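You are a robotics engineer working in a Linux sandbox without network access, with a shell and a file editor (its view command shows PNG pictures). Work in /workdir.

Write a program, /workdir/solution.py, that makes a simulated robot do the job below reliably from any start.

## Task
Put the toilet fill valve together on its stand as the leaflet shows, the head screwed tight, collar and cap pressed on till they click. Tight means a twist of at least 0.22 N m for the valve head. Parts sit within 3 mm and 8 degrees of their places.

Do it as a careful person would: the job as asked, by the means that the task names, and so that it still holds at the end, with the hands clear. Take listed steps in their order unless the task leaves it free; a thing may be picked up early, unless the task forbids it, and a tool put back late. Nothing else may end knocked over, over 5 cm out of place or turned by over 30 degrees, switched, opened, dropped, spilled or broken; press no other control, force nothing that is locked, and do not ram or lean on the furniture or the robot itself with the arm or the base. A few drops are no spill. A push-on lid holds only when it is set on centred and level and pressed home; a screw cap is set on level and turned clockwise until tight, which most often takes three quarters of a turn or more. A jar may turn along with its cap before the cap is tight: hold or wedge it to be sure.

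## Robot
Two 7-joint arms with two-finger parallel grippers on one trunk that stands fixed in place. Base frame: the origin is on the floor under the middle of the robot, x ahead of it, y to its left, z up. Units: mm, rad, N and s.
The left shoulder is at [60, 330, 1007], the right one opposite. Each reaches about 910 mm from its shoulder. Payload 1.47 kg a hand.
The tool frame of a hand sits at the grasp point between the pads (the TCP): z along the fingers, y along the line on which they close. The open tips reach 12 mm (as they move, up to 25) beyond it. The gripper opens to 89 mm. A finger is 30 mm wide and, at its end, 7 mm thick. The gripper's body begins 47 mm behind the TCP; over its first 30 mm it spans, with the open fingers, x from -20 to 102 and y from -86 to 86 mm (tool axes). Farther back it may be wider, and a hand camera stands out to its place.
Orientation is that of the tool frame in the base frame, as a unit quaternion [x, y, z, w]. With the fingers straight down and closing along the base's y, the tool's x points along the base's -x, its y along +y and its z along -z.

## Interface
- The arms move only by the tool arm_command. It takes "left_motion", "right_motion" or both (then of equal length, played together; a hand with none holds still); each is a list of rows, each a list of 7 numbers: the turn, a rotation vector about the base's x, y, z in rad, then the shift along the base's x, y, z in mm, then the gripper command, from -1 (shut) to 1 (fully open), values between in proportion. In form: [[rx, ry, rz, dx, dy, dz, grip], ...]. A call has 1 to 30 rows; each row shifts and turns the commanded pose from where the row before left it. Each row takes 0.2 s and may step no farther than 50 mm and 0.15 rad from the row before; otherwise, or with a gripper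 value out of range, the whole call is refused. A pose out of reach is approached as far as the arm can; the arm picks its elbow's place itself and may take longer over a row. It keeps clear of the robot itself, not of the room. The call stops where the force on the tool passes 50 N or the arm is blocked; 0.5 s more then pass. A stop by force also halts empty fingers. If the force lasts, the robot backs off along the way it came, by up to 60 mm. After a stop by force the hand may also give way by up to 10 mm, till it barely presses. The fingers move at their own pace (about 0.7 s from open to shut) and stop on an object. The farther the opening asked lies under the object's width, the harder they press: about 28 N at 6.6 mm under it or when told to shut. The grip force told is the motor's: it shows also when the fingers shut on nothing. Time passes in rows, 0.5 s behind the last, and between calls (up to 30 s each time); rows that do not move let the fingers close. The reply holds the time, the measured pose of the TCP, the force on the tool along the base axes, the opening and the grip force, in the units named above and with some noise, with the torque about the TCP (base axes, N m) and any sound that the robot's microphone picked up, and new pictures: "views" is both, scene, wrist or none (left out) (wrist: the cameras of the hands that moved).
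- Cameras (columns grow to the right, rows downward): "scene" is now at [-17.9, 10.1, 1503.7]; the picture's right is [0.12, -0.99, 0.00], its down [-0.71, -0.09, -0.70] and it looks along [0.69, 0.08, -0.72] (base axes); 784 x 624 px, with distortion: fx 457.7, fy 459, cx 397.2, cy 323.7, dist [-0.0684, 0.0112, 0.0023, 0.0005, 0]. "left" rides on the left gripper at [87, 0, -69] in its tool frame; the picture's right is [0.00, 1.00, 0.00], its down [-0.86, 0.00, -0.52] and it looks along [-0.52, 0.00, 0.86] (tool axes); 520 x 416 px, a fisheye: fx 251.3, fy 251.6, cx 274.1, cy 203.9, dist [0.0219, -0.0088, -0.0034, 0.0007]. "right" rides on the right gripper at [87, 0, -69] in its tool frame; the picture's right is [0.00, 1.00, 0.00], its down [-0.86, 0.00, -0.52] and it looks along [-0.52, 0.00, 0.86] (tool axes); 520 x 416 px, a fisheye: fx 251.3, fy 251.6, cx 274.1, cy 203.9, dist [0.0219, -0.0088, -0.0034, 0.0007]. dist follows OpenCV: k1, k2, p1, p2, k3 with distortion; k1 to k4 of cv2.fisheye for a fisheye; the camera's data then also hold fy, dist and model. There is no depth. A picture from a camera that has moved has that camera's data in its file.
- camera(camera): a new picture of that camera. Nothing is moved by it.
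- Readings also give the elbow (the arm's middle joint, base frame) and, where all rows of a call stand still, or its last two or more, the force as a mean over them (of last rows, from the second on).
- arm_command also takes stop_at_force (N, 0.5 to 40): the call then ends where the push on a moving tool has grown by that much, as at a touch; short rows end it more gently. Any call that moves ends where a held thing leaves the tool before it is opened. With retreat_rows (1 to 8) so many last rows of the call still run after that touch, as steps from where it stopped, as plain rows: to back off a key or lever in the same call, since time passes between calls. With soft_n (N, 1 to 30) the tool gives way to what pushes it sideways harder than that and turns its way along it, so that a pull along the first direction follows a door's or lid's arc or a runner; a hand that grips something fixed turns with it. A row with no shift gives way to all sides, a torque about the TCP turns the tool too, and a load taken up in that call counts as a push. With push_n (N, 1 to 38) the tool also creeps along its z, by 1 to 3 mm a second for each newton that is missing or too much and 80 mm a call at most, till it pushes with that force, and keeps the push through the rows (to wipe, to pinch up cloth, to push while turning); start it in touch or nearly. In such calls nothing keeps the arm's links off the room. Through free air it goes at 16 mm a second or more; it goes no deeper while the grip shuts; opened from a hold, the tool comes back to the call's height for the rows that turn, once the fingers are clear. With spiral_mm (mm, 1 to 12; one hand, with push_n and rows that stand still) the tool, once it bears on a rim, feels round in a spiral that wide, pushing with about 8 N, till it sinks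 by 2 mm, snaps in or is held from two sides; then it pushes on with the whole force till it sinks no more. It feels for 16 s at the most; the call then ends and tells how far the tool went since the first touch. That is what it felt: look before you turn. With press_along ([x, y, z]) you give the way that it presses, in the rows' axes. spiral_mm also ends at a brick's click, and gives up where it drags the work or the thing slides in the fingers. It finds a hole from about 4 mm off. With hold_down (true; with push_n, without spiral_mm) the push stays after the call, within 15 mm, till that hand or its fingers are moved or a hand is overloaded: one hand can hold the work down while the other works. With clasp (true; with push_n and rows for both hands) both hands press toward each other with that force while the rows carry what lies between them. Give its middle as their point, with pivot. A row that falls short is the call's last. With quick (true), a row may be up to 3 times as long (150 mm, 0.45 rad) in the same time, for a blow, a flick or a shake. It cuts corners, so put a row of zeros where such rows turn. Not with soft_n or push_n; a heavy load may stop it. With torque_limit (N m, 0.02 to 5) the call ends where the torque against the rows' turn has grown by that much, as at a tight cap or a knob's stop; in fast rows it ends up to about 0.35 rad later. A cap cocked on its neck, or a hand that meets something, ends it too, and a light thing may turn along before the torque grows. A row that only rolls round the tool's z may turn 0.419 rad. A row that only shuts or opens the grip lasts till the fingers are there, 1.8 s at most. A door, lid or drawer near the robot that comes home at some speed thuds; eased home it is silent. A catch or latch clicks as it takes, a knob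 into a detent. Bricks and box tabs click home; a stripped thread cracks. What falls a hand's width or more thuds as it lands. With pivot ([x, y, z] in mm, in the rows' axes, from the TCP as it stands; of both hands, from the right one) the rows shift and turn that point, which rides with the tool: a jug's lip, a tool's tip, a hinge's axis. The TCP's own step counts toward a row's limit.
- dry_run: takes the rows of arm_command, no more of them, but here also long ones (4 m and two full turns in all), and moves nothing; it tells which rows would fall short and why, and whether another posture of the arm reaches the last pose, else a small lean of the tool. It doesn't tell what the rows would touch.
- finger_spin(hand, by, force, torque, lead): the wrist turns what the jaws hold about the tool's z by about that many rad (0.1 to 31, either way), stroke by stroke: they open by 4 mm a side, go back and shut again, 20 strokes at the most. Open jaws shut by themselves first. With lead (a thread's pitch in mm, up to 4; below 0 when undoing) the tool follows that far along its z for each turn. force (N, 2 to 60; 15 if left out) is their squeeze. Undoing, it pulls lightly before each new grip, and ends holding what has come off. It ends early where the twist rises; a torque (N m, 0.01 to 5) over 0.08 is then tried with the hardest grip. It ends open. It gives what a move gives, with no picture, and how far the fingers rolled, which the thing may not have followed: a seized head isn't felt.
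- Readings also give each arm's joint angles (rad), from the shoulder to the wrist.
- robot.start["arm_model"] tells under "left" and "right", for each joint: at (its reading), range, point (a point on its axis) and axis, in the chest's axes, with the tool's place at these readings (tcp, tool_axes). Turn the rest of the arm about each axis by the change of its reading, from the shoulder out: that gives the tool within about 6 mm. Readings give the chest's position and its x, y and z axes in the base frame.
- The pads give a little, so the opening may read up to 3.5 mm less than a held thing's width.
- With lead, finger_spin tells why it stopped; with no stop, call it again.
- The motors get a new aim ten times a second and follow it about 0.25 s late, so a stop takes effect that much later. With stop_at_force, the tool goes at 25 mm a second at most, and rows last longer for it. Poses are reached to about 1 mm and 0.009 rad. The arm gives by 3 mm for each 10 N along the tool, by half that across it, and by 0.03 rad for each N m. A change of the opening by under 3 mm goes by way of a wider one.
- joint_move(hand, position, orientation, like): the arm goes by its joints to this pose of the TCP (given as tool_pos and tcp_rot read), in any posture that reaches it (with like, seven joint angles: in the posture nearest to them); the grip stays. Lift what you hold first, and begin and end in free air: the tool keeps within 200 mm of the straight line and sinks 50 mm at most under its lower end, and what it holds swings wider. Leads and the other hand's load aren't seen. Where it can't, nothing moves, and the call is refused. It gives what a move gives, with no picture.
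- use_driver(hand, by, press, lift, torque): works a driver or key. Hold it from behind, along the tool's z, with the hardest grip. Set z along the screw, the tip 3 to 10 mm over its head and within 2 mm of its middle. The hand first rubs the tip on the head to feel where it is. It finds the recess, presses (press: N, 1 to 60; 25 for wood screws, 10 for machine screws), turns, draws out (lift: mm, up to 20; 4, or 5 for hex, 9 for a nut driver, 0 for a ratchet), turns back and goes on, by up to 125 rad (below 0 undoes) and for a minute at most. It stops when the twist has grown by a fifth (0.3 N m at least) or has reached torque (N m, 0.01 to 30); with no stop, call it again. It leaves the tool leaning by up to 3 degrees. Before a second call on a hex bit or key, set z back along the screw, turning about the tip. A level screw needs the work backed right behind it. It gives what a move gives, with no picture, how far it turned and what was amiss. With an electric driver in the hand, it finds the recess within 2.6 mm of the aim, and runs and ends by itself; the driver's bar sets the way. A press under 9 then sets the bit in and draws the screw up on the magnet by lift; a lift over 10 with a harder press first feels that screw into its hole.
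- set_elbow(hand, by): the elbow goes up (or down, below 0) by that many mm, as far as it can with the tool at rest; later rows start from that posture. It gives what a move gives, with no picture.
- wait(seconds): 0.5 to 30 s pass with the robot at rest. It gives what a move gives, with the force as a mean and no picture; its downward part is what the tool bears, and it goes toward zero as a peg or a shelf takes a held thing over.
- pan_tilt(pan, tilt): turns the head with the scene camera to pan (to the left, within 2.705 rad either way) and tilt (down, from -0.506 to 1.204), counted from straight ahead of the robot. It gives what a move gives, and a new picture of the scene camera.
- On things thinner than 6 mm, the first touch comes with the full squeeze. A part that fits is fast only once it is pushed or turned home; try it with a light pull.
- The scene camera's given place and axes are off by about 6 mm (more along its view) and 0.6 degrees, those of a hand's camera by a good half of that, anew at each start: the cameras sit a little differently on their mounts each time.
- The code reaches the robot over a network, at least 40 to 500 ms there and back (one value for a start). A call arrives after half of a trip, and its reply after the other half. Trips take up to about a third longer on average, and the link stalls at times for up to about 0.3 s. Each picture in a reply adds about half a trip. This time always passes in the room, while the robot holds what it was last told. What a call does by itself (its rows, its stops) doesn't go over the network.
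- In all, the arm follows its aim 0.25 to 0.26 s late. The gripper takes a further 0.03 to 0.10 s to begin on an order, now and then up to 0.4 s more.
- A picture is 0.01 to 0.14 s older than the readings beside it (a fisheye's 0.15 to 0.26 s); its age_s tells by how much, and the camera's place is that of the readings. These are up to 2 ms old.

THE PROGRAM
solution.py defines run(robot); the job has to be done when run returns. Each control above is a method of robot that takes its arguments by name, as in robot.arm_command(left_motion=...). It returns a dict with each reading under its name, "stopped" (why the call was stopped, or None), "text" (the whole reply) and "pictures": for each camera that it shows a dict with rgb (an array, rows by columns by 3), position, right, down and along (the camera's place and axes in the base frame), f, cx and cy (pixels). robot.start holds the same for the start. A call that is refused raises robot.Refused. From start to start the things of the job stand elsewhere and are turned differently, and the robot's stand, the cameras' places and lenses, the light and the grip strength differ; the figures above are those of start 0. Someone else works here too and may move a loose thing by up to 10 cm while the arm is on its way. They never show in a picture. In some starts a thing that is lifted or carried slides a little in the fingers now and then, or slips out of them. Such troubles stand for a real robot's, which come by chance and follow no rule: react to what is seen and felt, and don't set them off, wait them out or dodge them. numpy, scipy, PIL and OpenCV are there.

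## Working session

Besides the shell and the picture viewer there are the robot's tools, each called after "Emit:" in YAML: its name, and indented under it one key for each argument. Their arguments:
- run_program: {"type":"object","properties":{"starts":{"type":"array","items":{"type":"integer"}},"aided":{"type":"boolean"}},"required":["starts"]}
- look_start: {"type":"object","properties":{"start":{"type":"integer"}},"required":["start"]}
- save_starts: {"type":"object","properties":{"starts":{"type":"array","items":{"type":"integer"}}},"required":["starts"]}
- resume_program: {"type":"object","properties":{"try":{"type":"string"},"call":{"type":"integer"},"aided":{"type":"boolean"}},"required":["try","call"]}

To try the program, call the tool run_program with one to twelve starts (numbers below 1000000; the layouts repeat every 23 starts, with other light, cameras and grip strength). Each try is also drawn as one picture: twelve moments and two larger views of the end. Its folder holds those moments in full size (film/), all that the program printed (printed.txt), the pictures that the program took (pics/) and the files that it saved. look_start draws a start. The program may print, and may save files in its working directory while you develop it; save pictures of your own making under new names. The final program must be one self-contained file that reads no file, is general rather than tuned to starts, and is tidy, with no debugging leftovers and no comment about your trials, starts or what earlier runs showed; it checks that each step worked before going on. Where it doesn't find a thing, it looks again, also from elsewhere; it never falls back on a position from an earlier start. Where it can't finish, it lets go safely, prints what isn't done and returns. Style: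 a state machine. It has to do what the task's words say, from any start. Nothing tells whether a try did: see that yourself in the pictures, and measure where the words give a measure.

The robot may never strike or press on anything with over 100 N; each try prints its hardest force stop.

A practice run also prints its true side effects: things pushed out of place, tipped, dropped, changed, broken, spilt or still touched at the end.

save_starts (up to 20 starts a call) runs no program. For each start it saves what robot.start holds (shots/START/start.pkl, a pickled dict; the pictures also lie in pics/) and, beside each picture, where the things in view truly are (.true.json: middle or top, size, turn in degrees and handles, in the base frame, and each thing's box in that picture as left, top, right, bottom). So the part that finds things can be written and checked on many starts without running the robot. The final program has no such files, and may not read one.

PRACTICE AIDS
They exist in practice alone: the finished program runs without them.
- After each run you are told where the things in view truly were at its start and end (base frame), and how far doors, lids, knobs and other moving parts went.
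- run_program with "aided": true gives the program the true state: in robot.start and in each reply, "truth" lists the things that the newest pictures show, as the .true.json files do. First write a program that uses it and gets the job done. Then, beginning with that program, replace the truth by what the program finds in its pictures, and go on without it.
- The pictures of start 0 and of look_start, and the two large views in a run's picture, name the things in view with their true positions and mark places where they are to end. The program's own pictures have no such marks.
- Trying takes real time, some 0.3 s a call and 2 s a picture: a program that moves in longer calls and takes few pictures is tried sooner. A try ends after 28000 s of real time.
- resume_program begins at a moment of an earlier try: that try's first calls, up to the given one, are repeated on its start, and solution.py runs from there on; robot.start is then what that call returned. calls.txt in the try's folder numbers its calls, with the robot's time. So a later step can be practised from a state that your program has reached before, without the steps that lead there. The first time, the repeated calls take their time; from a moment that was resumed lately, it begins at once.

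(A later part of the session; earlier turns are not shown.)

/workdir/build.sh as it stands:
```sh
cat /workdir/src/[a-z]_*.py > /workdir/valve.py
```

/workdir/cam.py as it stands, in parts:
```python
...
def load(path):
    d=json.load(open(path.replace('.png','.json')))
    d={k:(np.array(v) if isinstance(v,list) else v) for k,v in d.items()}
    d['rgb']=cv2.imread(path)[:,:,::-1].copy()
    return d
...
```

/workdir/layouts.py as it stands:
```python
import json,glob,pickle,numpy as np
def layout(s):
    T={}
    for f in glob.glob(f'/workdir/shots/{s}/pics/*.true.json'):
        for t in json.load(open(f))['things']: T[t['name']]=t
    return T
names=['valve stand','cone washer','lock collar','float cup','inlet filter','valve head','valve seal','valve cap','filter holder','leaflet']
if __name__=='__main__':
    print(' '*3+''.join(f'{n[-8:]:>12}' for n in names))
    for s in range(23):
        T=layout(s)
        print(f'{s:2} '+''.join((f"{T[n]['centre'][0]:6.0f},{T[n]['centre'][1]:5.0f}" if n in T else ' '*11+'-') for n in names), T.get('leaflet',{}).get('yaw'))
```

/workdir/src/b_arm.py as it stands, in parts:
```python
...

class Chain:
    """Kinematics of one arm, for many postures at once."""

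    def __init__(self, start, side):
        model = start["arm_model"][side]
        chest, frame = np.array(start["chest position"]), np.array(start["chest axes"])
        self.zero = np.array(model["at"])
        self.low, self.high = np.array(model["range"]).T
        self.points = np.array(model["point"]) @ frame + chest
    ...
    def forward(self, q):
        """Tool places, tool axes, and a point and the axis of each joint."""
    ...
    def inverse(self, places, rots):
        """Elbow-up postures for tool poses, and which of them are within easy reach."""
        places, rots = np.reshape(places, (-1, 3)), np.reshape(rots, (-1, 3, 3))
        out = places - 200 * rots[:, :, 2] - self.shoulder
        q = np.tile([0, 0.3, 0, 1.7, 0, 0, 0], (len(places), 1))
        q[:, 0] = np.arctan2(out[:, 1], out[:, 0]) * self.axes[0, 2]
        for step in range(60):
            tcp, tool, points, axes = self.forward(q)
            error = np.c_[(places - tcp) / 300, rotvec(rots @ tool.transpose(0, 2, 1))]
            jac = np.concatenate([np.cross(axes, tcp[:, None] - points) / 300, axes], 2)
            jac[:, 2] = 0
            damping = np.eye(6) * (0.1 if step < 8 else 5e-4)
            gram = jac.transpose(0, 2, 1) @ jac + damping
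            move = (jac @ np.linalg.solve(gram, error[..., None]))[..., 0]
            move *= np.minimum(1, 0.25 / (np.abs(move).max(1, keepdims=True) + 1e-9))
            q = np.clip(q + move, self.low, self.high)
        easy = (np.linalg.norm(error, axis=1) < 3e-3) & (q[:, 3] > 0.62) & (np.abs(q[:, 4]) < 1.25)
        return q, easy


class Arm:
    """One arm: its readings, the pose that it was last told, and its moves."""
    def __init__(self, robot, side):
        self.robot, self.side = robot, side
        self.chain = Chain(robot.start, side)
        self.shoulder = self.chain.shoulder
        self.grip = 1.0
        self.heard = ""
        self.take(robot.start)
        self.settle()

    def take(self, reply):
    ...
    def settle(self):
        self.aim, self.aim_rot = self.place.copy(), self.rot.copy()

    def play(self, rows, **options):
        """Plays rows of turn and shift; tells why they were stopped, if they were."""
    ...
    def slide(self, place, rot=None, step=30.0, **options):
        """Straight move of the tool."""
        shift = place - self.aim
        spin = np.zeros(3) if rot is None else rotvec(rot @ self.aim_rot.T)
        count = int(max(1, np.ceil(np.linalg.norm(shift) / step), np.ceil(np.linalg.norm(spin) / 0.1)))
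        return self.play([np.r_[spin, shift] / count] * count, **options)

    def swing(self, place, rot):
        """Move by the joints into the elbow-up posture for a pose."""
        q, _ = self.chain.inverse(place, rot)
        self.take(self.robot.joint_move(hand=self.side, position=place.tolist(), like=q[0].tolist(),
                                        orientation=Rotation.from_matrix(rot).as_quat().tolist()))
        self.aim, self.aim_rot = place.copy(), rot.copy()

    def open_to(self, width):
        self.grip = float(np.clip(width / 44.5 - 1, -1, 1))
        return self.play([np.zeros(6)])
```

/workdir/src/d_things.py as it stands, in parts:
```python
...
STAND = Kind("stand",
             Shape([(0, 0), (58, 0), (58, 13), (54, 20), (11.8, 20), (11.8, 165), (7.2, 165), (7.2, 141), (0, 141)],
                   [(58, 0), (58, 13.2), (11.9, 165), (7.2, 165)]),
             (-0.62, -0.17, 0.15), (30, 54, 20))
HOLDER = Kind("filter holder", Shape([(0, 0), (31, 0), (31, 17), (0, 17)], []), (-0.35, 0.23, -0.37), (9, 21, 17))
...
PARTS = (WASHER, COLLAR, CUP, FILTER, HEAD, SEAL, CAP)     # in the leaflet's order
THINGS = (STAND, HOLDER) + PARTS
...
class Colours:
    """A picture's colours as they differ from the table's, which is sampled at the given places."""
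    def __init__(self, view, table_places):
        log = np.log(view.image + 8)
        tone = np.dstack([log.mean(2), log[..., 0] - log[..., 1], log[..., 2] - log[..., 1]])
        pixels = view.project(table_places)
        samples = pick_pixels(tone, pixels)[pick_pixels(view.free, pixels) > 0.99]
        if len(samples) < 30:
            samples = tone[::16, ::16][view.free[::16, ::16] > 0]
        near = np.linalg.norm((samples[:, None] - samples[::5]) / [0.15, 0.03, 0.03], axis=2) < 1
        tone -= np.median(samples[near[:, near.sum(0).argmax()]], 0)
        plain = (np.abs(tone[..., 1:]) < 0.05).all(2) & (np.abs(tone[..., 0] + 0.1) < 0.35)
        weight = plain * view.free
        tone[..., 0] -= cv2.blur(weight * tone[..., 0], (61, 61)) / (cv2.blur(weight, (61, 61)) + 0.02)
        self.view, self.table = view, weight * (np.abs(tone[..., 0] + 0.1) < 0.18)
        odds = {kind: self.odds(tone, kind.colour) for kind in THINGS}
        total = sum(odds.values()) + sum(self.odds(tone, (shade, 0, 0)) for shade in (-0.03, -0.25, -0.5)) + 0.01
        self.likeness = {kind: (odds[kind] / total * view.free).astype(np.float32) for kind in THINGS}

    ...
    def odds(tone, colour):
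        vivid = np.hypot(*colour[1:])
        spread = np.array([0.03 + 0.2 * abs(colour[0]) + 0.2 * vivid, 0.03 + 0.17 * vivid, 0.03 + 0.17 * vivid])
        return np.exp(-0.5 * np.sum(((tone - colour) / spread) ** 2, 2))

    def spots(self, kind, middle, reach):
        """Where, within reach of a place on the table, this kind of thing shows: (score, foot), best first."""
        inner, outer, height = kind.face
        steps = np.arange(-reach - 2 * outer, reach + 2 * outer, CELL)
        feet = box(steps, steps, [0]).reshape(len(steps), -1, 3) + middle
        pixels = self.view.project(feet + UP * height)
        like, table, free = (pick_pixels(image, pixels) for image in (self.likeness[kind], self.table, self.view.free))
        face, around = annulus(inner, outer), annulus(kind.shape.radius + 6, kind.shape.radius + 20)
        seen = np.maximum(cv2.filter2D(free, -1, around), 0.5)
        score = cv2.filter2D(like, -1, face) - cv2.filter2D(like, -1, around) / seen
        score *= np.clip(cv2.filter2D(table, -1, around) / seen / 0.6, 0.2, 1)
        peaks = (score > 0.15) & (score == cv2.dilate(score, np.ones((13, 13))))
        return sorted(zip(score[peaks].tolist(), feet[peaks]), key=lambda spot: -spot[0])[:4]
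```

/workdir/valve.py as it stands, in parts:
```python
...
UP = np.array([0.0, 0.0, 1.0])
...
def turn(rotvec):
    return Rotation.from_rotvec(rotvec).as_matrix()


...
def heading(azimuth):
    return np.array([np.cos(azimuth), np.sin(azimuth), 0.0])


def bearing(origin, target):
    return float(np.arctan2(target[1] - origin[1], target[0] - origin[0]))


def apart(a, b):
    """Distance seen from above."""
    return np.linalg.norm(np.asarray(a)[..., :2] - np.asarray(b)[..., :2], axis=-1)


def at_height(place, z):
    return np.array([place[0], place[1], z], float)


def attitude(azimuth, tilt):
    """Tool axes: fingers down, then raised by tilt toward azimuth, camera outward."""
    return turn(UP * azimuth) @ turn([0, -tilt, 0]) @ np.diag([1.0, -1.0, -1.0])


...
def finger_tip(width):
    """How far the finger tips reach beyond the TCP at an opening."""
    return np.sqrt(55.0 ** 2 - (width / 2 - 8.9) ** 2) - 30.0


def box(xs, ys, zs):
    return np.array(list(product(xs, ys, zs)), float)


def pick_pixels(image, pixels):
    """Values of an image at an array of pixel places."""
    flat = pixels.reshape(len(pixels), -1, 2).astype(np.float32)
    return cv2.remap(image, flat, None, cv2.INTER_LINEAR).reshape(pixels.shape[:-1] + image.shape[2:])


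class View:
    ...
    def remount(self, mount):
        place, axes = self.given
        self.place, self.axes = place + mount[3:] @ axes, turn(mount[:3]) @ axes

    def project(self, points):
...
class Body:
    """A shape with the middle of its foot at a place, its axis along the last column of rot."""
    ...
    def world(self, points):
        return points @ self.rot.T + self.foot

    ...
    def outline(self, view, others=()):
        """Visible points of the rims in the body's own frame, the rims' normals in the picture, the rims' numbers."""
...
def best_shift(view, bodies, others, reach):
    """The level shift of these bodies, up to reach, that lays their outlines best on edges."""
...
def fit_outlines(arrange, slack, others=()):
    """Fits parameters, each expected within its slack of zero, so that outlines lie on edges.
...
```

```bash
cd /workdir; python - <<'EOF'
s=open('src/d_things.py').read()
s=s.replace('''        tone[..., 0] -= cv2.blur(weight * tone[..., 0], (61, 61)) / (cv2.blur(weight, (61, 61)) + 0.02)
''','''        light = cv2.blur(weight * tone[..., 0], (61, 61)) / (cv2.blur(weight, (61, 61)) + 0.02)
        tone[..., 0] -= np.minimum(light, 0.08)
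''')
s=s.replace("""        spread = np.array([0.03 + 0.2 * abs(colour[0]) + 0.2 * vivid, 0.03 + 0.17 * vivid, 0.03 + 0.17 * vivid])
        return np.exp(-0.5 * np.sum(((tone - colour) / spread) ** 2, 2))
""","""        spread = [0.03 + 0.2 * abs(colour[0]) + 0.2 * vivid, 0.03 + 0.17 * vivid, 0.03 + 0.17 * vivid]
        misfit = (tone - np.float32(colour)) / np.float32(spread)
        return np.exp(-0.5 * np.einsum("ijk,ijk->ij", misfit, misfit))
""")
open('src/d_things.py','w').write(s)
s=open('src/b_arm.py').read()
s=s.replace("(np.abs(q[:, 4]) < 1.25)","(np.abs(q[:, 4]) < 1.9)")
a=s.index('    def swing(')
s=s[:a]+'''    def swing(self, place, rot):
        """Move by the joints into the elbow-up posture for a pose."""
        q, _ = self.chain.inverse(place, rot)
        self.take(self.robot.joint_move(hand=self.side, position=place.tolist(), like=q[0].tolist(),
                                        orientation=Rotation.from_matrix(rot).as_quat().tolist()))
        self.aim, self.aim_rot = place.copy(), rot.copy()
        if self.reply["stopped"]:
            self.settle()
        return self.reply["stopped"]

    def trim(self, place, within=0.45):
        """Small moves until the measured place is the wanted one."""
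        for _ in range(4):
            if np.linalg.norm(place - self.place) < within:
                return
            self.slide(self.aim + 0.8 * (place - self.place))

    def rest(self, rows=3):
        return self.play([np.zeros(6)] * rows)

    def open_to(self, width):
        self.grip = float(np.clip(width / 44.5 - 1, -1, 1))
        return self.rest(1)

    def picture(self):
        return self.robot.camera(camera=self.side)["pictures"][self.side]

'''
s=s.replace('''        self.heard = ""
''','''        self.heard = ""
        self.mount, self.calibrated = np.zeros(6), False
        self.load = None        # what it holds, as a Body in the tool's frame
''')
s=s.replace('''class Chain:''','''class Trouble(Exception):
    """A step did not work; the job is taken up again from what can be seen."""


class Chain:''')
open('src/b_arm.py','w').write(s)
EOF
cat > src/e_world.py <<'EOF'

# ---------------------------------------------------------------- where things are

@dataclass
class Guess:
    foot: np.ndarray
    evidence: float


class World:
    """What is known of the table, the loose things on it and the stack on the stand."""

    def __init__(self, pan):
        self.table = 740.0      # a usual table, until the hand cameras have measured it
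        self.ahead = pan
        self.guesses = {kind: [] for kind in THINGS}
        self.stack = {}         # the parts on the stand, with the heights of their feet

    def where(self, kind):
        best = max(self.guesses[kind], key=lambda guess: guess.evidence, default=None)
        return at_height(best.foot, self.table) if best and best.evidence > 0.25 else None

    def loose(self):
        places = {kind: self.where(kind) for kind in THINGS if kind not in self.stack}
        return {kind: foot for kind, foot in places.items() if foot is not None}

    def note(self, kind, foot):
        self.guesses[kind] = [] if foot is None else [Guess(foot, 1.5)]

    def middle(self):
        stand = self.where(STAND)
        return heading(self.ahead) * 700 + UP * self.table if stand is None else stand

    def stack_bodies(self, foot):
        return [Body(STAND.shape, foot)] + [Body(kind.shape, foot + UP * height) for kind, height in self.stack.items()]

    def stack_height(self):
        return max([STAND.shape.height] + [height + kind.shape.height for kind, height in self.stack.items()])

    def colours(self, view):
        around = bearing((0, 0), self.middle()) + np.linspace(-0.45, 0.45, 30)
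        return Colours(view, np.array([heading(a) * d + UP * self.table for a in around for d in range(580, 800, 18)]))

    def observe(self, view, kinds, others=(), rough=False):
        """Weighs a picture's evidence on where these things are; a rough one only adds hints."""
        colours = self.colours(view)
        for kind in kinds:
            guesses = self.guesses[kind]
            if not rough:
                guesses[:] = [guess for guess in guesses if not colours.bare(kind, at_height(guess.foot, self.table))]
            for score, foot in colours.spots(kind, self.middle(), 560):
                if kind is not HOLDER and kind is not STAND:
                    foot, support = locate(view, [Body(kind.shape, foot)], others, 5)
                    score *= support
                near = [guess for guess in guesses if apart(guess.foot, foot) < (40 if rough else 14)]
                if near:
                    share = 0 if rough else min(1, score / max(near[0].evidence, 0.01) + 0.3)
                    near[0].foot = near[0].foot + share * (foot - near[0].foot)
                    near[0].evidence = min(near[0].evidence + score, 2.0)
                elif score > 0.12:
                    guesses.append(Guess(foot, score * (0.6 if rough else 1)))


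def locate(view, bodies, others, reach):
    """Slides upright bodies together over the table till their outlines fit; gives the first one's foot."""
    def moved(shift):
        return [Body(body.shape, body.foot + shift, body.rot) for body in bodies]

    rough = best_shift(view, bodies, others, reach)
    fine, support = fit_outlines(lambda v: [(view, moved(rough + [*v, 0]))], [4, 4], others)
    return bodies[0].foot + rough + [*fine, 0], support


def calibrate(views, foot, bodies_at, table_slack):
    """A hand camera's true mount and the stand's foot, from pictures of the stand; also the misfit in pixels."""
    sightings = []
    for view in views:
        near, _ = locate(view, bodies_at(foot), (), 14)

        def posed(v):
            rot = turn([v[3], v[4], 0])
            return [Body(body.shape, near + v[:3] + rot @ (body.foot - near), rot) for body in bodies_at(near)]

        bodies = posed(fit_outlines(lambda v: [(view, posed(v))], [6, 6, 8, 0.02, 0.02])[0])
        outlines = [body.outline(view, [b for b in bodies if b is not body])[0] for body in bodies]
        points = np.concatenate([plain.world(points) for plain, points in zip(bodies_at(np.zeros(3)), outlines)])
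        seen = np.concatenate([body.world(points) for body, points in zip(bodies, outlines)])
        sightings.append((view, points, view.project(seen)))

    def misses(v):
        for view in views:
            view.remount(v[:6])
        return np.concatenate([(view.project(points + foot + v[6:]) - pixels).ravel() / np.sqrt(len(points))
                               for view, points, pixels in sightings])

    slack = np.array([0.006] * 3 + [3.0] * 3 + [30, 30, table_slack])
    best = least_squares(lambda v: np.r_[misses(v) * 2.5, v / slack], np.zeros(9), x_scale=slack).x
    return best[:6], foot + best[6:], np.linalg.norm(misses(best)) / np.sqrt(len(views))

EOF
python - <<'EOF'
s=open('/workdir/src/d_things.py').read()
s=s.replace('''    def spots(self''','''    def bare(self, kind, foot):
        """Whether plain table shows where this thing's face would be."""
        inner, outer, height = kind.face
        face = np.array([heading(a) * r for a in np.arange(0, 6.2, 0.4) for r in np.linspace(inner, outer, 3)])
        pixels = self.view.project(foot + face + UP * height)
        return pick_pixels(self.table, pixels).mean() > 0.8 and pick_pixels(self.likeness[kind], pixels).mean() < 0.1

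    def spots(self''')
open('/workdir/src/d_things.py','w').write(s)
EOF
cat > src/f_plan.py <<'EOF'

# ---------------------------------------------------------------- planning

RING_TILT = 1.1     # flat enough for the hand camera to pass the tube on the way down
TILTS = {1.1: 0.0, 0.85: 0.3, 0.6: 1.0, 0.3: 1.5, 0.0: 2.0}     # with their costs
PLAY = 14           # the fingers open by this much more than a part is wide
HIGH = 270          # above the table, a height from which the hand can go anywhere


def filled(corners, count=5):
    """Points spread over a solid with these corners."""
    return np.unique(np.linspace(corners[:, None], corners[None], count).reshape(-1, 3).round(), axis=0)


def hand_points(width):
    """Points of the hand, in the tool's frame, at an opening."""
    half, tip = width / 2, finger_tip(width)
    knuckle = (54 + 0.37 * width, -46 - 0.28 * width)
    finger = np.r_[filled(box((-15, 15), (half, half + 7), (tip, tip - 12)), 3),
                   filled(box((-15, 15), (half, half + 13), (tip - 12, tip - 42)), 3),
                   filled(np.r_[box((-15, 15), (half + 13,), (tip - 42,)), box((-9, 9), knuckle[:1], knuckle[1:])])]
    shell = np.r_[box((-24, 24), (-48, 48), (-47,)), box((-36, 36), (-42, 42), (-150,))]
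    return np.r_[finger, finger * [1, -1, 1], filled(shell, 9), filled(box((-55,), (-17, 17), (-84, -120))),
                 filled(box((72, 102), (-17, 17), (-62, -100)), 3)]


def link_balls(arm, q):
    """Middles and radii of balls that cover the arm from the elbow to the flange."""
    tcp, tool, points, axes = arm.chain.forward(q)
    along, wrist, elbow, across = tool[:, :, 2], points[:, 5], points[:, 3], axes[:, 5]
    middles = [tcp - 170 * along, tcp - 225 * along, wrist - 15 * along, wrist + 65 * across, wrist - 65 * across]
    middles += [wrist + share * (elbow - wrist) for share in (0.3, 0.55, 0.8, 1.0)]
    return np.stack(middles, 1), np.array([42, 48, 52, 45, 45, 70, 90, 100, 100])


def grasp_offset(kind, tilt):
    """How far the part's axis is ahead of the TCP, and its foot below it."""
    tip = finger_tip(kind.width)
    ahead = max(0.0, tip * np.sin(tilt) - 15 * np.cos(tilt) - 3)
    return ahead, kind.low + tip * np.cos(tilt) + 15 * np.sin(tilt)


@dataclass
class Hold:
    """One way to come at a part or at the stand."""
    arm: Arm
    tilt: float
    azimuth: float
    cost: float

    @property
    def rot(self):
        return attitude(self.azimuth, self.tilt)

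    def tcp(self, kind, foot):
        ahead, below = grasp_offset(kind, self.tilt)
        return foot - heading(self.azimuth) * ahead + UP * below


class Planner:
    """Finds ways for the hands that keep clear of the things, the other arm and the room."""

    def __init__(self, world, arms):
        self.world, self.arms = world, arms

    def obstacles(self, without=(), berth=0):
        """Upright cylinders as x, y, radius, top."""
        rows = [(0, 0, 0, -1e3)]
        for kind, foot in self.world.loose().items():
            if kind is STAND and kind not in without:
                rows += [(*foot[:2], 58, foot[2] + 20), (*foot[:2], 28 + berth, foot[2] + self.world.stack_height())]
            elif kind not in without:
                rows.append((*foot[:2], kind.shape.radius, foot[2] + kind.shape.height))
        return np.array(rows)

    def known_room(self):
        """The edges of the ground plan that the trunk and the things span: no wall stands in it."""
        corners = [arm.shoulder[:2] * scale for arm in self.arms for scale in ([1, 1], [-1, 0.9])]
        corners += [foot[:2] for foot in (self.world.middle(), *self.world.loose().values())]
        return ConvexHull(corners).equations

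    def clearance(self, arm, q, width, obstacles, load=None):
        """The least gap between the arm and anything else, in each posture."""
        tcp, tool, joints, _ = arm.chain.forward(q)
        hand = hand_points(width)
        if load is not None:
            hand = np.r_[hand, load.world(box(*[(-load.shape.radius, load.shape.radius)] * 2, (0,)) * 0.8)]
        balls, radii = link_balls(arm, q)
        points = np.concatenate([hand @ tool.transpose(0, 2, 1) + tcp[:, None], balls], 1)
        sizes = np.r_[np.zeros(len(hand)), radii]
        beside = apart(points[:, :, None], obstacles) - obstacles[:, 2]
        above = points[:, :, 2:] - obstacles[:, 3]
        gaps = np.hypot(np.maximum(beside, 0), np.maximum(above, 0)) + np.minimum(np.maximum(beside, above), 0)
        other = next(each for each in self.arms if each is not arm)
        idle, idle_radii = link_balls(other, other.joints[None])
        idle, idle_radii = np.r_[idle[0], [other.place - 70 * other.rot[:, 2]]], np.r_[idle_radii, 110]
        to_other = np.linalg.norm(points[:, :, None] - idle, axis=3) - idle_radii
        room = self.known_room()
        to_room = 45 - (joints[:, [3, 5], :2] @ room[:, :2].T + room[:, 2]).max((1, 2))
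        to_table = (balls[..., 2] - radii).min(1) - self.world.table + 5
        return np.min([(np.minimum(gaps.min(2), to_other.min(2)) - sizes).min(1),
                       np.where(to_room > 20, np.inf, to_room - 20), to_table], 0)

    def holds(self, kind, foot, arm, tilts, without):
        """For each tilt, the best way for an arm to hold a part with its foot at a place."""
        radial = bearing(arm.shoulder, foot)
        ways = [Hold(arm, tilt, radial + swerve, TILTS[tilt] / 2 + 3 * abs(swerve) * (0.3 + tilt))
                for tilt in tilts for swerve in np.arange(-4, 5) * (0.13 if tilt > 0.5 else 0.3)]
        rots, lows = [way.rot for way in ways], np.array([way.tcp(kind, foot) for way in ways])
        highs = lows + UP * np.maximum(self.world.table + HIGH - lows[:, 2:], 40)
        (low, low_easy), (high, high_easy) = (arm.chain.inverse(places, rots) for places in (lows, highs))
        straight = np.array([way.azimuth == radial for way in ways])
        bent = (low[:, 5] * high[:, 5] > 0) & (np.minimum(abs(low[:, 5]), abs(high[:, 5])) > 0.25)
        obstacles = self.obstacles(without)
        gaps = np.minimum(*(self.clearance(arm, q, kind.width + PLAY, obstacles) for q in (low, high)))
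        strain = np.maximum(1.2 - np.minimum(low[:, 3], high[:, 3]), 0)
        best = {}
        for way, good, gap, extra in zip(ways, low_easy & high_easy & (straight | bent), gaps, strain):
            way.cost += 0.25 * max(16 - gap, 0) + 3 * extra
            if good and gap > 4 and (way.tilt not in best or way.cost < best[way.tilt].cost):
                best[way.tilt] = way
        return best

    def picks(self, kind, foot, tilts=tuple(TILTS)):
        return {(arm, tilt): way for arm in self.arms for tilt, way in self.holds(kind, foot, arm, tilts, [kind]).items()}

    def fittings(self, kind):
        seat = self.world.where(STAND) + UP * kind.rest
        tilts = (RING_TILT,) if kind.ring else tuple(TILTS)
        return {(arm, tilt): way for arm in self.arms
                for tilt, way in self.holds(kind, seat, arm, tilts, [kind, STAND]).items()}

    @staticmethod
    def pair(takes, gives):
        """The cheapest two holds with the same arm and tilt, or None."""
        pairs = [(takes[key], gives[key]) for key in takes if key in gives]
        return min(pairs, key=lambda pair: pair[0].cost + pair[1].cost, default=None)

    def free_spots(self, kind, near):
        """Empty places among the things, where the table must be; those near a place first."""
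        feet = np.array([foot[:2] for foot in self.world.loose().values()] + self.world.vacated)
        edges = ConvexHull(feet, qhull_options="QJ").equations
        spots = box(*[np.arange(low, high, 20) for low, high in zip(feet.min(0), feet.max(0))], [self.world.table])
        others = self.obstacles([kind])
        gaps = (apart(spots[:, None], others) - others[:, 2]).min(1) - kind.shape.radius
        good = ((spots[:, :2] @ edges[:, :2].T + edges[:, 2]).max(1) < 0) & (gaps > 25)
        order = np.argsort((apart(spots, near) - 3 * np.minimum(gaps, 70))[good])
        return spots[good][order]

    def relay(self, kind, takes, gives):
        """Holds and a spot to put the part down on, from where it can go to the stand; or None."""
        for spot in self.free_spots(kind, self.world.where(kind))[:120:2]:
            there = self.picks(kind, spot)
            first, second = self.pair(takes, there), self.pair(there, gives)
            if first and second:
                return (*first, spot)
        return None

    def travel(self, arm, place, rot):
        """Up, then across by the joints to a place over the given one, as low as leaves room."""
        obstacles = self.obstacles(berth=90)
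        for level in self.world.table + np.arange(90, HIGH + 100, 30):
            start, end = (at_height(point, max(point[2], level)) for point in (arm.aim, place))
            q, easy = arm.chain.inverse([start, end], [arm.aim_rot, rot])
            lifted = start[2] > arm.aim[2] + 1
            path = np.linspace(q[0] if lifted else arm.joints, q[1], 16)
            if easy[1] and self.clearance(arm, path, arm.width, obstacles, arm.load)[1:].min() > 18:
                stopped = (lifted and arm.slide(start, step=15)) or arm.swing(end, rot)
                if stopped:
                    raise Trouble(f"the {arm.side} arm was stopped: {stopped}")
                return
        raise Trouble(f"no free way for the {arm.side} arm")

EOF
python - <<'EOF'
s=open('/workdir/src/e_world.py').read()
s=s.replace('''        self.stack = {}         # the parts''','''        self.vacated = []       # where parts stood before they were taken
        self.stack = {}         # the parts''')
open('/workdir/src/e_world.py','w').write(s)
EOF
sh build.sh
cat > plantest.py <<'EOF'
from dev import *
import time
NAME={STAND:'valve stand'}
class FR:
    def __init__(s,st): s.start=st
def setup(s):
    st=pickle.load(open(f'shots/{s}/start.pkl','rb')); T=layouts.layout(s)
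    arms=[Arm(FR(st),side) for side in ('left','right')]
    W=World(st['head pan, tilt'][0])
    for k in THINGS: W.note(k,at_height(T[NAME.get(k,k.name)]['centre'],740))
    for a in arms:
        az=[bearing(a.shoulder,f) for f in W.loose().values()]; az=max(az) if a.side=='left' else min(az)
        a.place=at_height(a.shoulder+heading(az)*420,1150); a.rot=attitude(az,0); a.joints=a.chain.inverse(a.place,a.rot)[0][0]
    return W,arms,Planner(W,arms)
def desc(w,foot): return f"{w.azimuth-bearing(w.arm.shoulder,foot):+.1f}"
if __name__=='__main__':
  for s in range(23):
    W,arms,P=setup(s); line=''; t=time.time()
    for k in PARTS:
        takes,gives=P.picks(k,W.where(k)),P.fittings(k)
        p=P.pair(takes,gives)
        if p: line+=f" | {p[0].arm.side[0]}{p[0].tilt:4} {desc(p[0],W.where(k))} {desc(p[1],W.where(STAND))} {p[0].cost+p[1].cost:3.0f}"
        else:
            r=P.relay(k,takes,gives); line+=f" | RELAY {len(takes)} {len(gives)} "+(f"{r[0].arm.side[0]}{r[0].tilt} {apart(r[2],W.where(k)):.0f}" if r else 'NONE  ')
        W.vacated.append(W.where(k)[:2]); W.stack[k]=k.seat
    print(f'{s:2}',line,round(time.time()-t))
EOF
python plantest.py
```

```text
 0  | l 1.1 +0.0 +0.0   0 | l 1.1 +0.0 +0.0   0 | l 1.1 +0.0 +0.0   0 | r 1.1 +0.0 +0.0   2 | r 1.1 +0.0 +0.0   0 | l0.85 +0.0 +0.0   0 | r 1.1 +0.0 +0.0   0 2
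 1  | l 1.1 +0.0 +0.0   0 | l 1.1 +0.0 +0.0   0 | l 1.1 +0.0 +0.0   0 | l 1.1 +0.0 +0.0   0 | r0.85 +0.0 +0.0   0 | r0.85 +0.0 +0.0   0 | r 1.1 +0.0 +0.0   0 2
 2  | l 1.1 +0.0 +0.0   3 | l 1.1 +0.0 +0.0   0 | l 1.1 +0.0 +0.0   0 | l 1.1 +0.0 +0.0   0 | l 1.1 +0.0 +0.0   0 | r 1.1 +0.0 +0.0   0 | r0.85 +0.0 +0.0   1 2
 3  | l 1.1 +0.0 +0.0   0 | l 1.1 -0.4 +0.0   2 | l 1.1 +0.0 +0.0   0 | l 1.1 +0.0 +0.0   0 | r 1.1 +0.0 +0.0   0 | r 1.1 +0.0 +0.0   0 | r 1.1 +0.0 +0.0   0 3
 4  | r 1.1 +0.0 +0.0   0 | r 1.1 +0.0 +0.0   1 | l 1.1 +0.0 +0.0   0 | l 1.1 +0.0 +0.0   0 | r0.85 +0.0 +0.0   0 | r 1.1 +0.0 +0.0   0 | r 1.1 +0.0 +0.0   0 3
 5  | l 1.1 +0.0 +0.0   0 | l 1.1 +0.0 +0.0   0 | l 1.1 +0.0 +0.0   0 | r 1.1 +0.4 +0.0   2 | r0.85 +0.0 +0.0   0 | r0.85 +0.0 +0.0   0 | l0.85 +0.0 +0.0   0 2
 6  | RELAY 1 2 l0.85 147 | l 1.1 +0.0 +0.0   0 | l 1.1 +0.0 +0.0   0 | l 1.1 +0.0 +0.0   0 | r 1.1 +0.0 +0.0   0 | l 1.1 +0.0 +0.0   0 | r 1.1 +0.0 +0.0   0 3
 7  | r 1.1 +0.0 +0.0   0 | l 1.1 +0.0 +0.0   0 | l 1.1 +0.0 +0.0   0 | l 1.1 +0.0 +0.0   0 | r 1.1 +0.0 +0.0   0 | l 1.1 +0.0 +0.0   0 | r 1.1 +0.0 +0.0   1 2
 8  | l 1.1 +0.5 +0.0   5 | l 1.1 +0.0 +0.0   0 | l 1.1 +0.0 +0.0   0 | l 1.1 +0.0 +0.0   0 | l 1.1 +0.0 +0.0   0 | l 1.1 +0.0 +0.0   0 | r 1.1 +0.0 +0.0   0 2
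 9  | l 1.1 +0.0 +0.0   0 | l 1.1 +0.0 +0.0   0 | l 1.1 +0.0 +0.0   0 | r 1.1 +0.0 +0.0   0 | r0.85 +0.0 +0.0   0 | r0.85 +0.0 +0.0   0 | l 1.1 +0.0 +0.0   0 2
10  | l 1.1 +0.0 -0.4   3 | r 1.1 +0.0 +0.0   2 | r 1.1 +0.0 +0.0   0 | r 1.1 -0.1 +0.0   1 | r 1.1 +0.0 +0.0   0 | r 1.1 +0.0 +0.0   0 | l 1.1 +0.0 -0.4   4 2
11  | l 1.1 +0.0 -0.4   2 | l 1.1 +0.0 +0.0   0 | l 1.1 +0.0 +0.0   0 | r 1.1 +0.0 +0.0   3 | l 1.1 +0.0 +0.0   0 | r 0.6 +0.5 +0.0   2 | r 1.1 +0.0 +0.0   0 2
12  | RELAY 1 2 r0.6 25 | RELAY 5 2 r0.85 22 | l 1.1 +0.0 +0.0   0 | r 1.1 +0.0 +0.0   0 | l 1.1 +0.0 +0.0   0 | l 1.1 +0.0 +0.0   0 | r 1.1 +0.0 +0.0   0 3
13  | l 1.1 +0.0 +0.0   0 | l 1.1 +0.0 +0.0   0 | l 1.1 +0.0 +0.0   0 | l 1.1 +0.0 +0.0   0 | r 1.1 +0.0 +0.0   0 | l 1.1 +0.0 +0.0   0 | r 1.1 +0.0 +0.0   0 2
14  | r 1.1 -0.4 +0.0   2 | RELAY 3 1 r0.3 134 | r 1.1 +0.0 +0.0   0 | r 1.1 +0.0 +0.0   0 | r0.85 +0.0 +0.0   0 | r 1.1 +0.0 +0.0   0 | r 0.6 +0.0 +0.0   1 3
15  | l 1.1 +0.5 +0.0   4 | l 1.1 +0.0 +0.0   0 | l 1.1 +0.0 +0.0   0 | r 1.1 +0.0 +0.0   0 | r 1.1 +0.0 +0.0   0 | r0.85 +0.0 +0.0   0 | r 1.1 +0.0 +0.0   0 2
16  | RELAY 2 2 r0.6 188 | l 1.1 +0.0 +0.0   1 | l 1.1 +0.0 +0.0   0 | l 1.1 +0.0 +0.0   0 | l0.85 +0.0 +0.0   0 | l 1.1 +0.0 +0.0   0 | r 1.1 +0.0 +0.0   0 5
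17  | l 1.1 +0.0 +0.0   0 | l 1.1 +0.0 +0.0   0 | l 1.1 +0.0 +0.0   0 | l 1.1 +0.0 +0.0   0 | r0.85 +0.0 +0.0   0 | l 1.1 +0.0 +0.0   0 | r 1.1 +0.0 +0.0   0 2
18  | l 1.1 +0.0 -0.1   1 | l 1.1 +0.0 +0.0   0 | r 1.1 +0.0 +0.0   0 | l 1.1 +0.0 +0.0   0 | l 1.1 +0.0 +0.0   0 | l0.85 +0.0 +0.0   0 | l 1.1 +0.0 +0.0   0 2
19  | r 1.1 +0.1 +0.0   3 | r 1.1 +0.0 +0.0   0 | r 1.1 +0.0 +0.0   0 | r 0.3 +0.0 +0.0   2 | r 1.1 +0.0 +0.0   0 | r 1.1 +0.0 +0.0   0 | r 1.1 +0.0 +0.0   0 2
20  | l 1.1 +0.0 +0.0   0 | l 1.1 +0.0 +0.0   0 | l 1.1 +0.0 +0.0   0 | r 1.1 +0.0 +0.0   0 | r 1.1 +0.0 +0.0   0 | l 1.1 +0.0 +0.0   0 | l0.85 +0.0 +0.0   0 2
21  | l 1.1 -0.1 +0.0   1 | l 1.1 +0.0 +0.0   0 | l 1.1 +0.0 +0.0   0 | r0.85 +0.0 +0.0   0 | l0.85 +0.0 +0.0   0 | r 1.1 +0.0 +0.0   0 | l 1.1 +0.0 +0.0   0 2
22  | l 1.1 +0.0 +0.0   0 | l 1.1 +0.0 +0.0   1 | r 1.1 +0.0 +0.0   2 | r 1.1 +0.0 +0.0   0 | r 1.1 +0.0 +0.0   0 | r 1.1 +0.0 +0.0   0 | r 1.1 +0.0 +0.0   0 2
```

```bash
cd /workdir; ls; ls src runs; cat build.sh; cat src/a_base.py src/b_arm.py
```

```text
__pycache__
build.sh
cam.py
dev.py
last.sh
layouts.py
lib.py
m.png
m2.png
mont.py
mount015.pkl
pics
plantest.py
runs
shapeba.py
shots
solution.py
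src
start0
valve.py
runs:
002_start1
004_start3
005_start3
006_start2
007_start2
008_start2
009_start2
010_start2
011_start2
012_start2
013_start2
014_start2
015_start0
016_start0
017_start0

src:
a_base.py
b_arm.py
c_view.py
d_things.py
e_world.py
f_plan.py
cat /workdir/src/[a-z]_*.py > /workdir/valve.py
"""Assembles a toilet fill valve on its stand with two arms and their cameras.

Lengths are in mm, angles in rad, forces in N; places are in the robot's base frame.
"""
from dataclasses import dataclass, field
from itertools import product

import cv2
import numpy as np
from scipy.optimize import least_squares
from scipy.spatial import ConvexHull
from scipy.spatial.transform import Rotation

UP = np.array([0.0, 0.0, 1.0])


# ---------------------------------------------------------------- geometry

def unit(v):
    return v / np.maximum(np.linalg.norm(v, axis=-1, keepdims=True), 1e-12)


def turn(rotvec):
    return Rotation.from_rotvec(rotvec).as_matrix()


def rotvec(matrix):
    return Rotation.from_matrix(matrix).as_rotvec()


def heading(azimuth):
    return np.array([np.cos(azimuth), np.sin(azimuth), 0.0])


def bearing(origin, target):
    return float(np.arctan2(target[1] - origin[1], target[0] - origin[0]))


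def apart(a, b):
    """Distance seen from above."""
    return np.linalg.norm(np.asarray(a)[..., :2] - np.asarray(b)[..., :2], axis=-1)


def at_height(place, z):
    return np.array([place[0], place[1], z], float)


def attitude(azimuth, tilt):
    """Tool axes: fingers down, then raised by tilt toward azimuth, camera outward."""
    return turn(UP * azimuth) @ turn([0, -tilt, 0]) @ np.diag([1.0, -1.0, -1.0])


# ---------------------------------------------------------------- arms

class Trouble(Exception):
    """A step did not work; the job is taken up again from what can be seen."""


class Chain:
    """Kinematics of one arm, for many postures at once."""

    def __init__(self, start, side):
        model = start["arm_model"][side]
        chest, frame = np.array(start["chest position"]), np.array(start["chest axes"])
        self.zero = np.array(model["at"])
        self.low, self.high = np.array(model["range"]).T
        self.points = np.array(model["point"]) @ frame + chest
        self.axes = unit(np.array(model["axis"]) @ frame)
        self.tcp = np.array(model["tcp"]) @ frame + chest
        self.tool = (np.array(model["tool_axes"]) @ frame).T
        self.shoulder = self.points[0]

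    def forward(self, q):
        """Tool places, tool axes, and a point and the axis of each joint."""
        rot, shift = np.tile(np.eye(3), (len(q), 1, 1)), np.zeros((len(q), 3))
        points, axes = [], []
        for point, axis, angle in zip(self.points, self.axes, (q - self.zero).T):
            points.append(rot @ point + shift)
            axes.append(rot @ axis)
            step = turn(np.outer(angle, axis))
            shift = shift + np.einsum("nij,nj->ni", rot, point - step @ point)
            rot = rot @ step
        return rot @ self.tcp + shift, rot @ self.tool, np.stack(points, 1), np.stack(axes, 1)

    def inverse(self, places, rots):
        """Elbow-up postures for tool poses, and which of them are within easy reach."""
        places, rots = np.reshape(places, (-1, 3)), np.reshape(rots, (-1, 3, 3))
        out = places - 200 * rots[:, :, 2] - self.shoulder
        q = np.tile([0, 0.3, 0, 1.7, 0, 0, 0], (len(places), 1))
        q[:, 0] = np.arctan2(out[:, 1], out[:, 0]) * self.axes[0, 2]
        for step in range(60):
            tcp, tool, points, axes = self.forward(q)
            error = np.c_[(places - tcp) / 300, rotvec(rots @ tool.transpose(0, 2, 1))]
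            jac = np.concatenate([np.cross(axes, tcp[:, None] - points) / 300, axes], 2)
            jac[:, 2] = 0
            damping = np.eye(6) * (0.1 if step < 8 else 5e-4)
            gram = jac.transpose(0, 2, 1) @ jac + damping
            move = (jac @ np.linalg.solve(gram, error[..., None]))[..., 0]
            move *= np.minimum(1, 0.25 / (np.abs(move).max(1, keepdims=True) + 1e-9))
            q = np.clip(q + move, self.low, self.high)
        easy = (np.linalg.norm(error, axis=1) < 3e-3) & (q[:, 3] > 0.62) & (np.abs(q[:, 4]) < 1.9)
        return q, easy


class Arm:
    """One arm: its readings, the pose that it was last told, and its moves."""

    def __init__(self, robot, side):
        self.robot, self.side = robot, side
        self.chain = Chain(robot.start, side)
        self.shoulder = self.chain.shoulder
        self.grip = 1.0
        self.heard = ""
        self.mount, self.calibrated = np.zeros(6), False
        self.load = None        # what it holds, as a Body in the tool's frame
        self.take(robot.start)
        self.settle()

    def take(self, reply):
        self.reply = reply
        self.place = np.array(reply[self.side + "_tool_pos"])
        self.rot = Rotation.from_quat(reply[self.side + "_tcp_rot"]).as_matrix()
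        self.joints = np.array(reply[self.side + "_joint angles"])
        self.width = reply[self.side + "_grip_width"]
        self.force = np.array(reply.get(self.side + "_mean force", reply[self.side + "_force"]))
        self.torque = np.array(reply[self.side + "_wrist_torque"])
        self.heard += "".join(line for line in reply["text"].split("\n") if line.startswith("heard"))

    def settle(self):
        self.aim, self.aim_rot = self.place.copy(), self.rot.copy()

    def play(self, rows, **options):
        """Plays rows of turn and shift; tells why they were stopped, if they were."""
        for first in range(0, len(rows), 30):
            motion = [[float(v) for v in row] + [self.grip] for row in rows[first:first + 30]]
            self.take(self.robot.arm_command(**{self.side + "_motion": motion}, **options))
            pivot = self.aim_rot.T @ options.get("pivot", np.zeros(3))
            point = self.aim + self.aim_rot @ pivot
            for row in motion:
                point, self.aim_rot = point + row[3:6], turn(row[:3]) @ self.aim_rot
            self.aim = point - self.aim_rot @ pivot
            if self.reply["stopped"]:
                self.settle()
                return self.reply["stopped"]
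        return None

    def slide(self, place, rot=None, step=30.0, **options):
        """Straight move of the tool."""
        shift = place - self.aim
        spin = np.zeros(3) if rot is None else rotvec(rot @ self.aim_rot.T)
        count = int(max(1, np.ceil(np.linalg.norm(shift) / step), np.ceil(np.linalg.norm(spin) / 0.1)))
        return self.play([np.r_[spin, shift] / count] * count, **options)

    def swing(self, place, rot):
        """Move by the joints into the elbow-up posture for a pose."""
        q, _ = self.chain.inverse(place, rot)
        self.take(self.robot.joint_move(hand=self.side, position=place.tolist(), like=q[0].tolist(),
                                        orientation=Rotation.from_matrix(rot).as_quat().tolist()))
        self.aim, self.aim_rot = place.copy(), rot.copy()
        if self.reply["stopped"]:
            self.settle()
        return self.reply["stopped"]

    def trim(self, place, within=0.45):
        """Small moves until the measured place is the wanted one."""
        for _ in range(4):
            if np.linalg.norm(place - self.place) < within:
                return
            self.slide(self.aim + 0.8 * (place - self.place))

    def rest(self, rows=3):
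        return self.play([np.zeros(6)] * rows)

    def open_to(self, width):
        self.grip = float(np.clip(width / 44.5 - 1, -1, 1))
        return self.rest(1)

    def picture(self):
        return self.robot.camera(camera=self.side)["pictures"][self.side]
```

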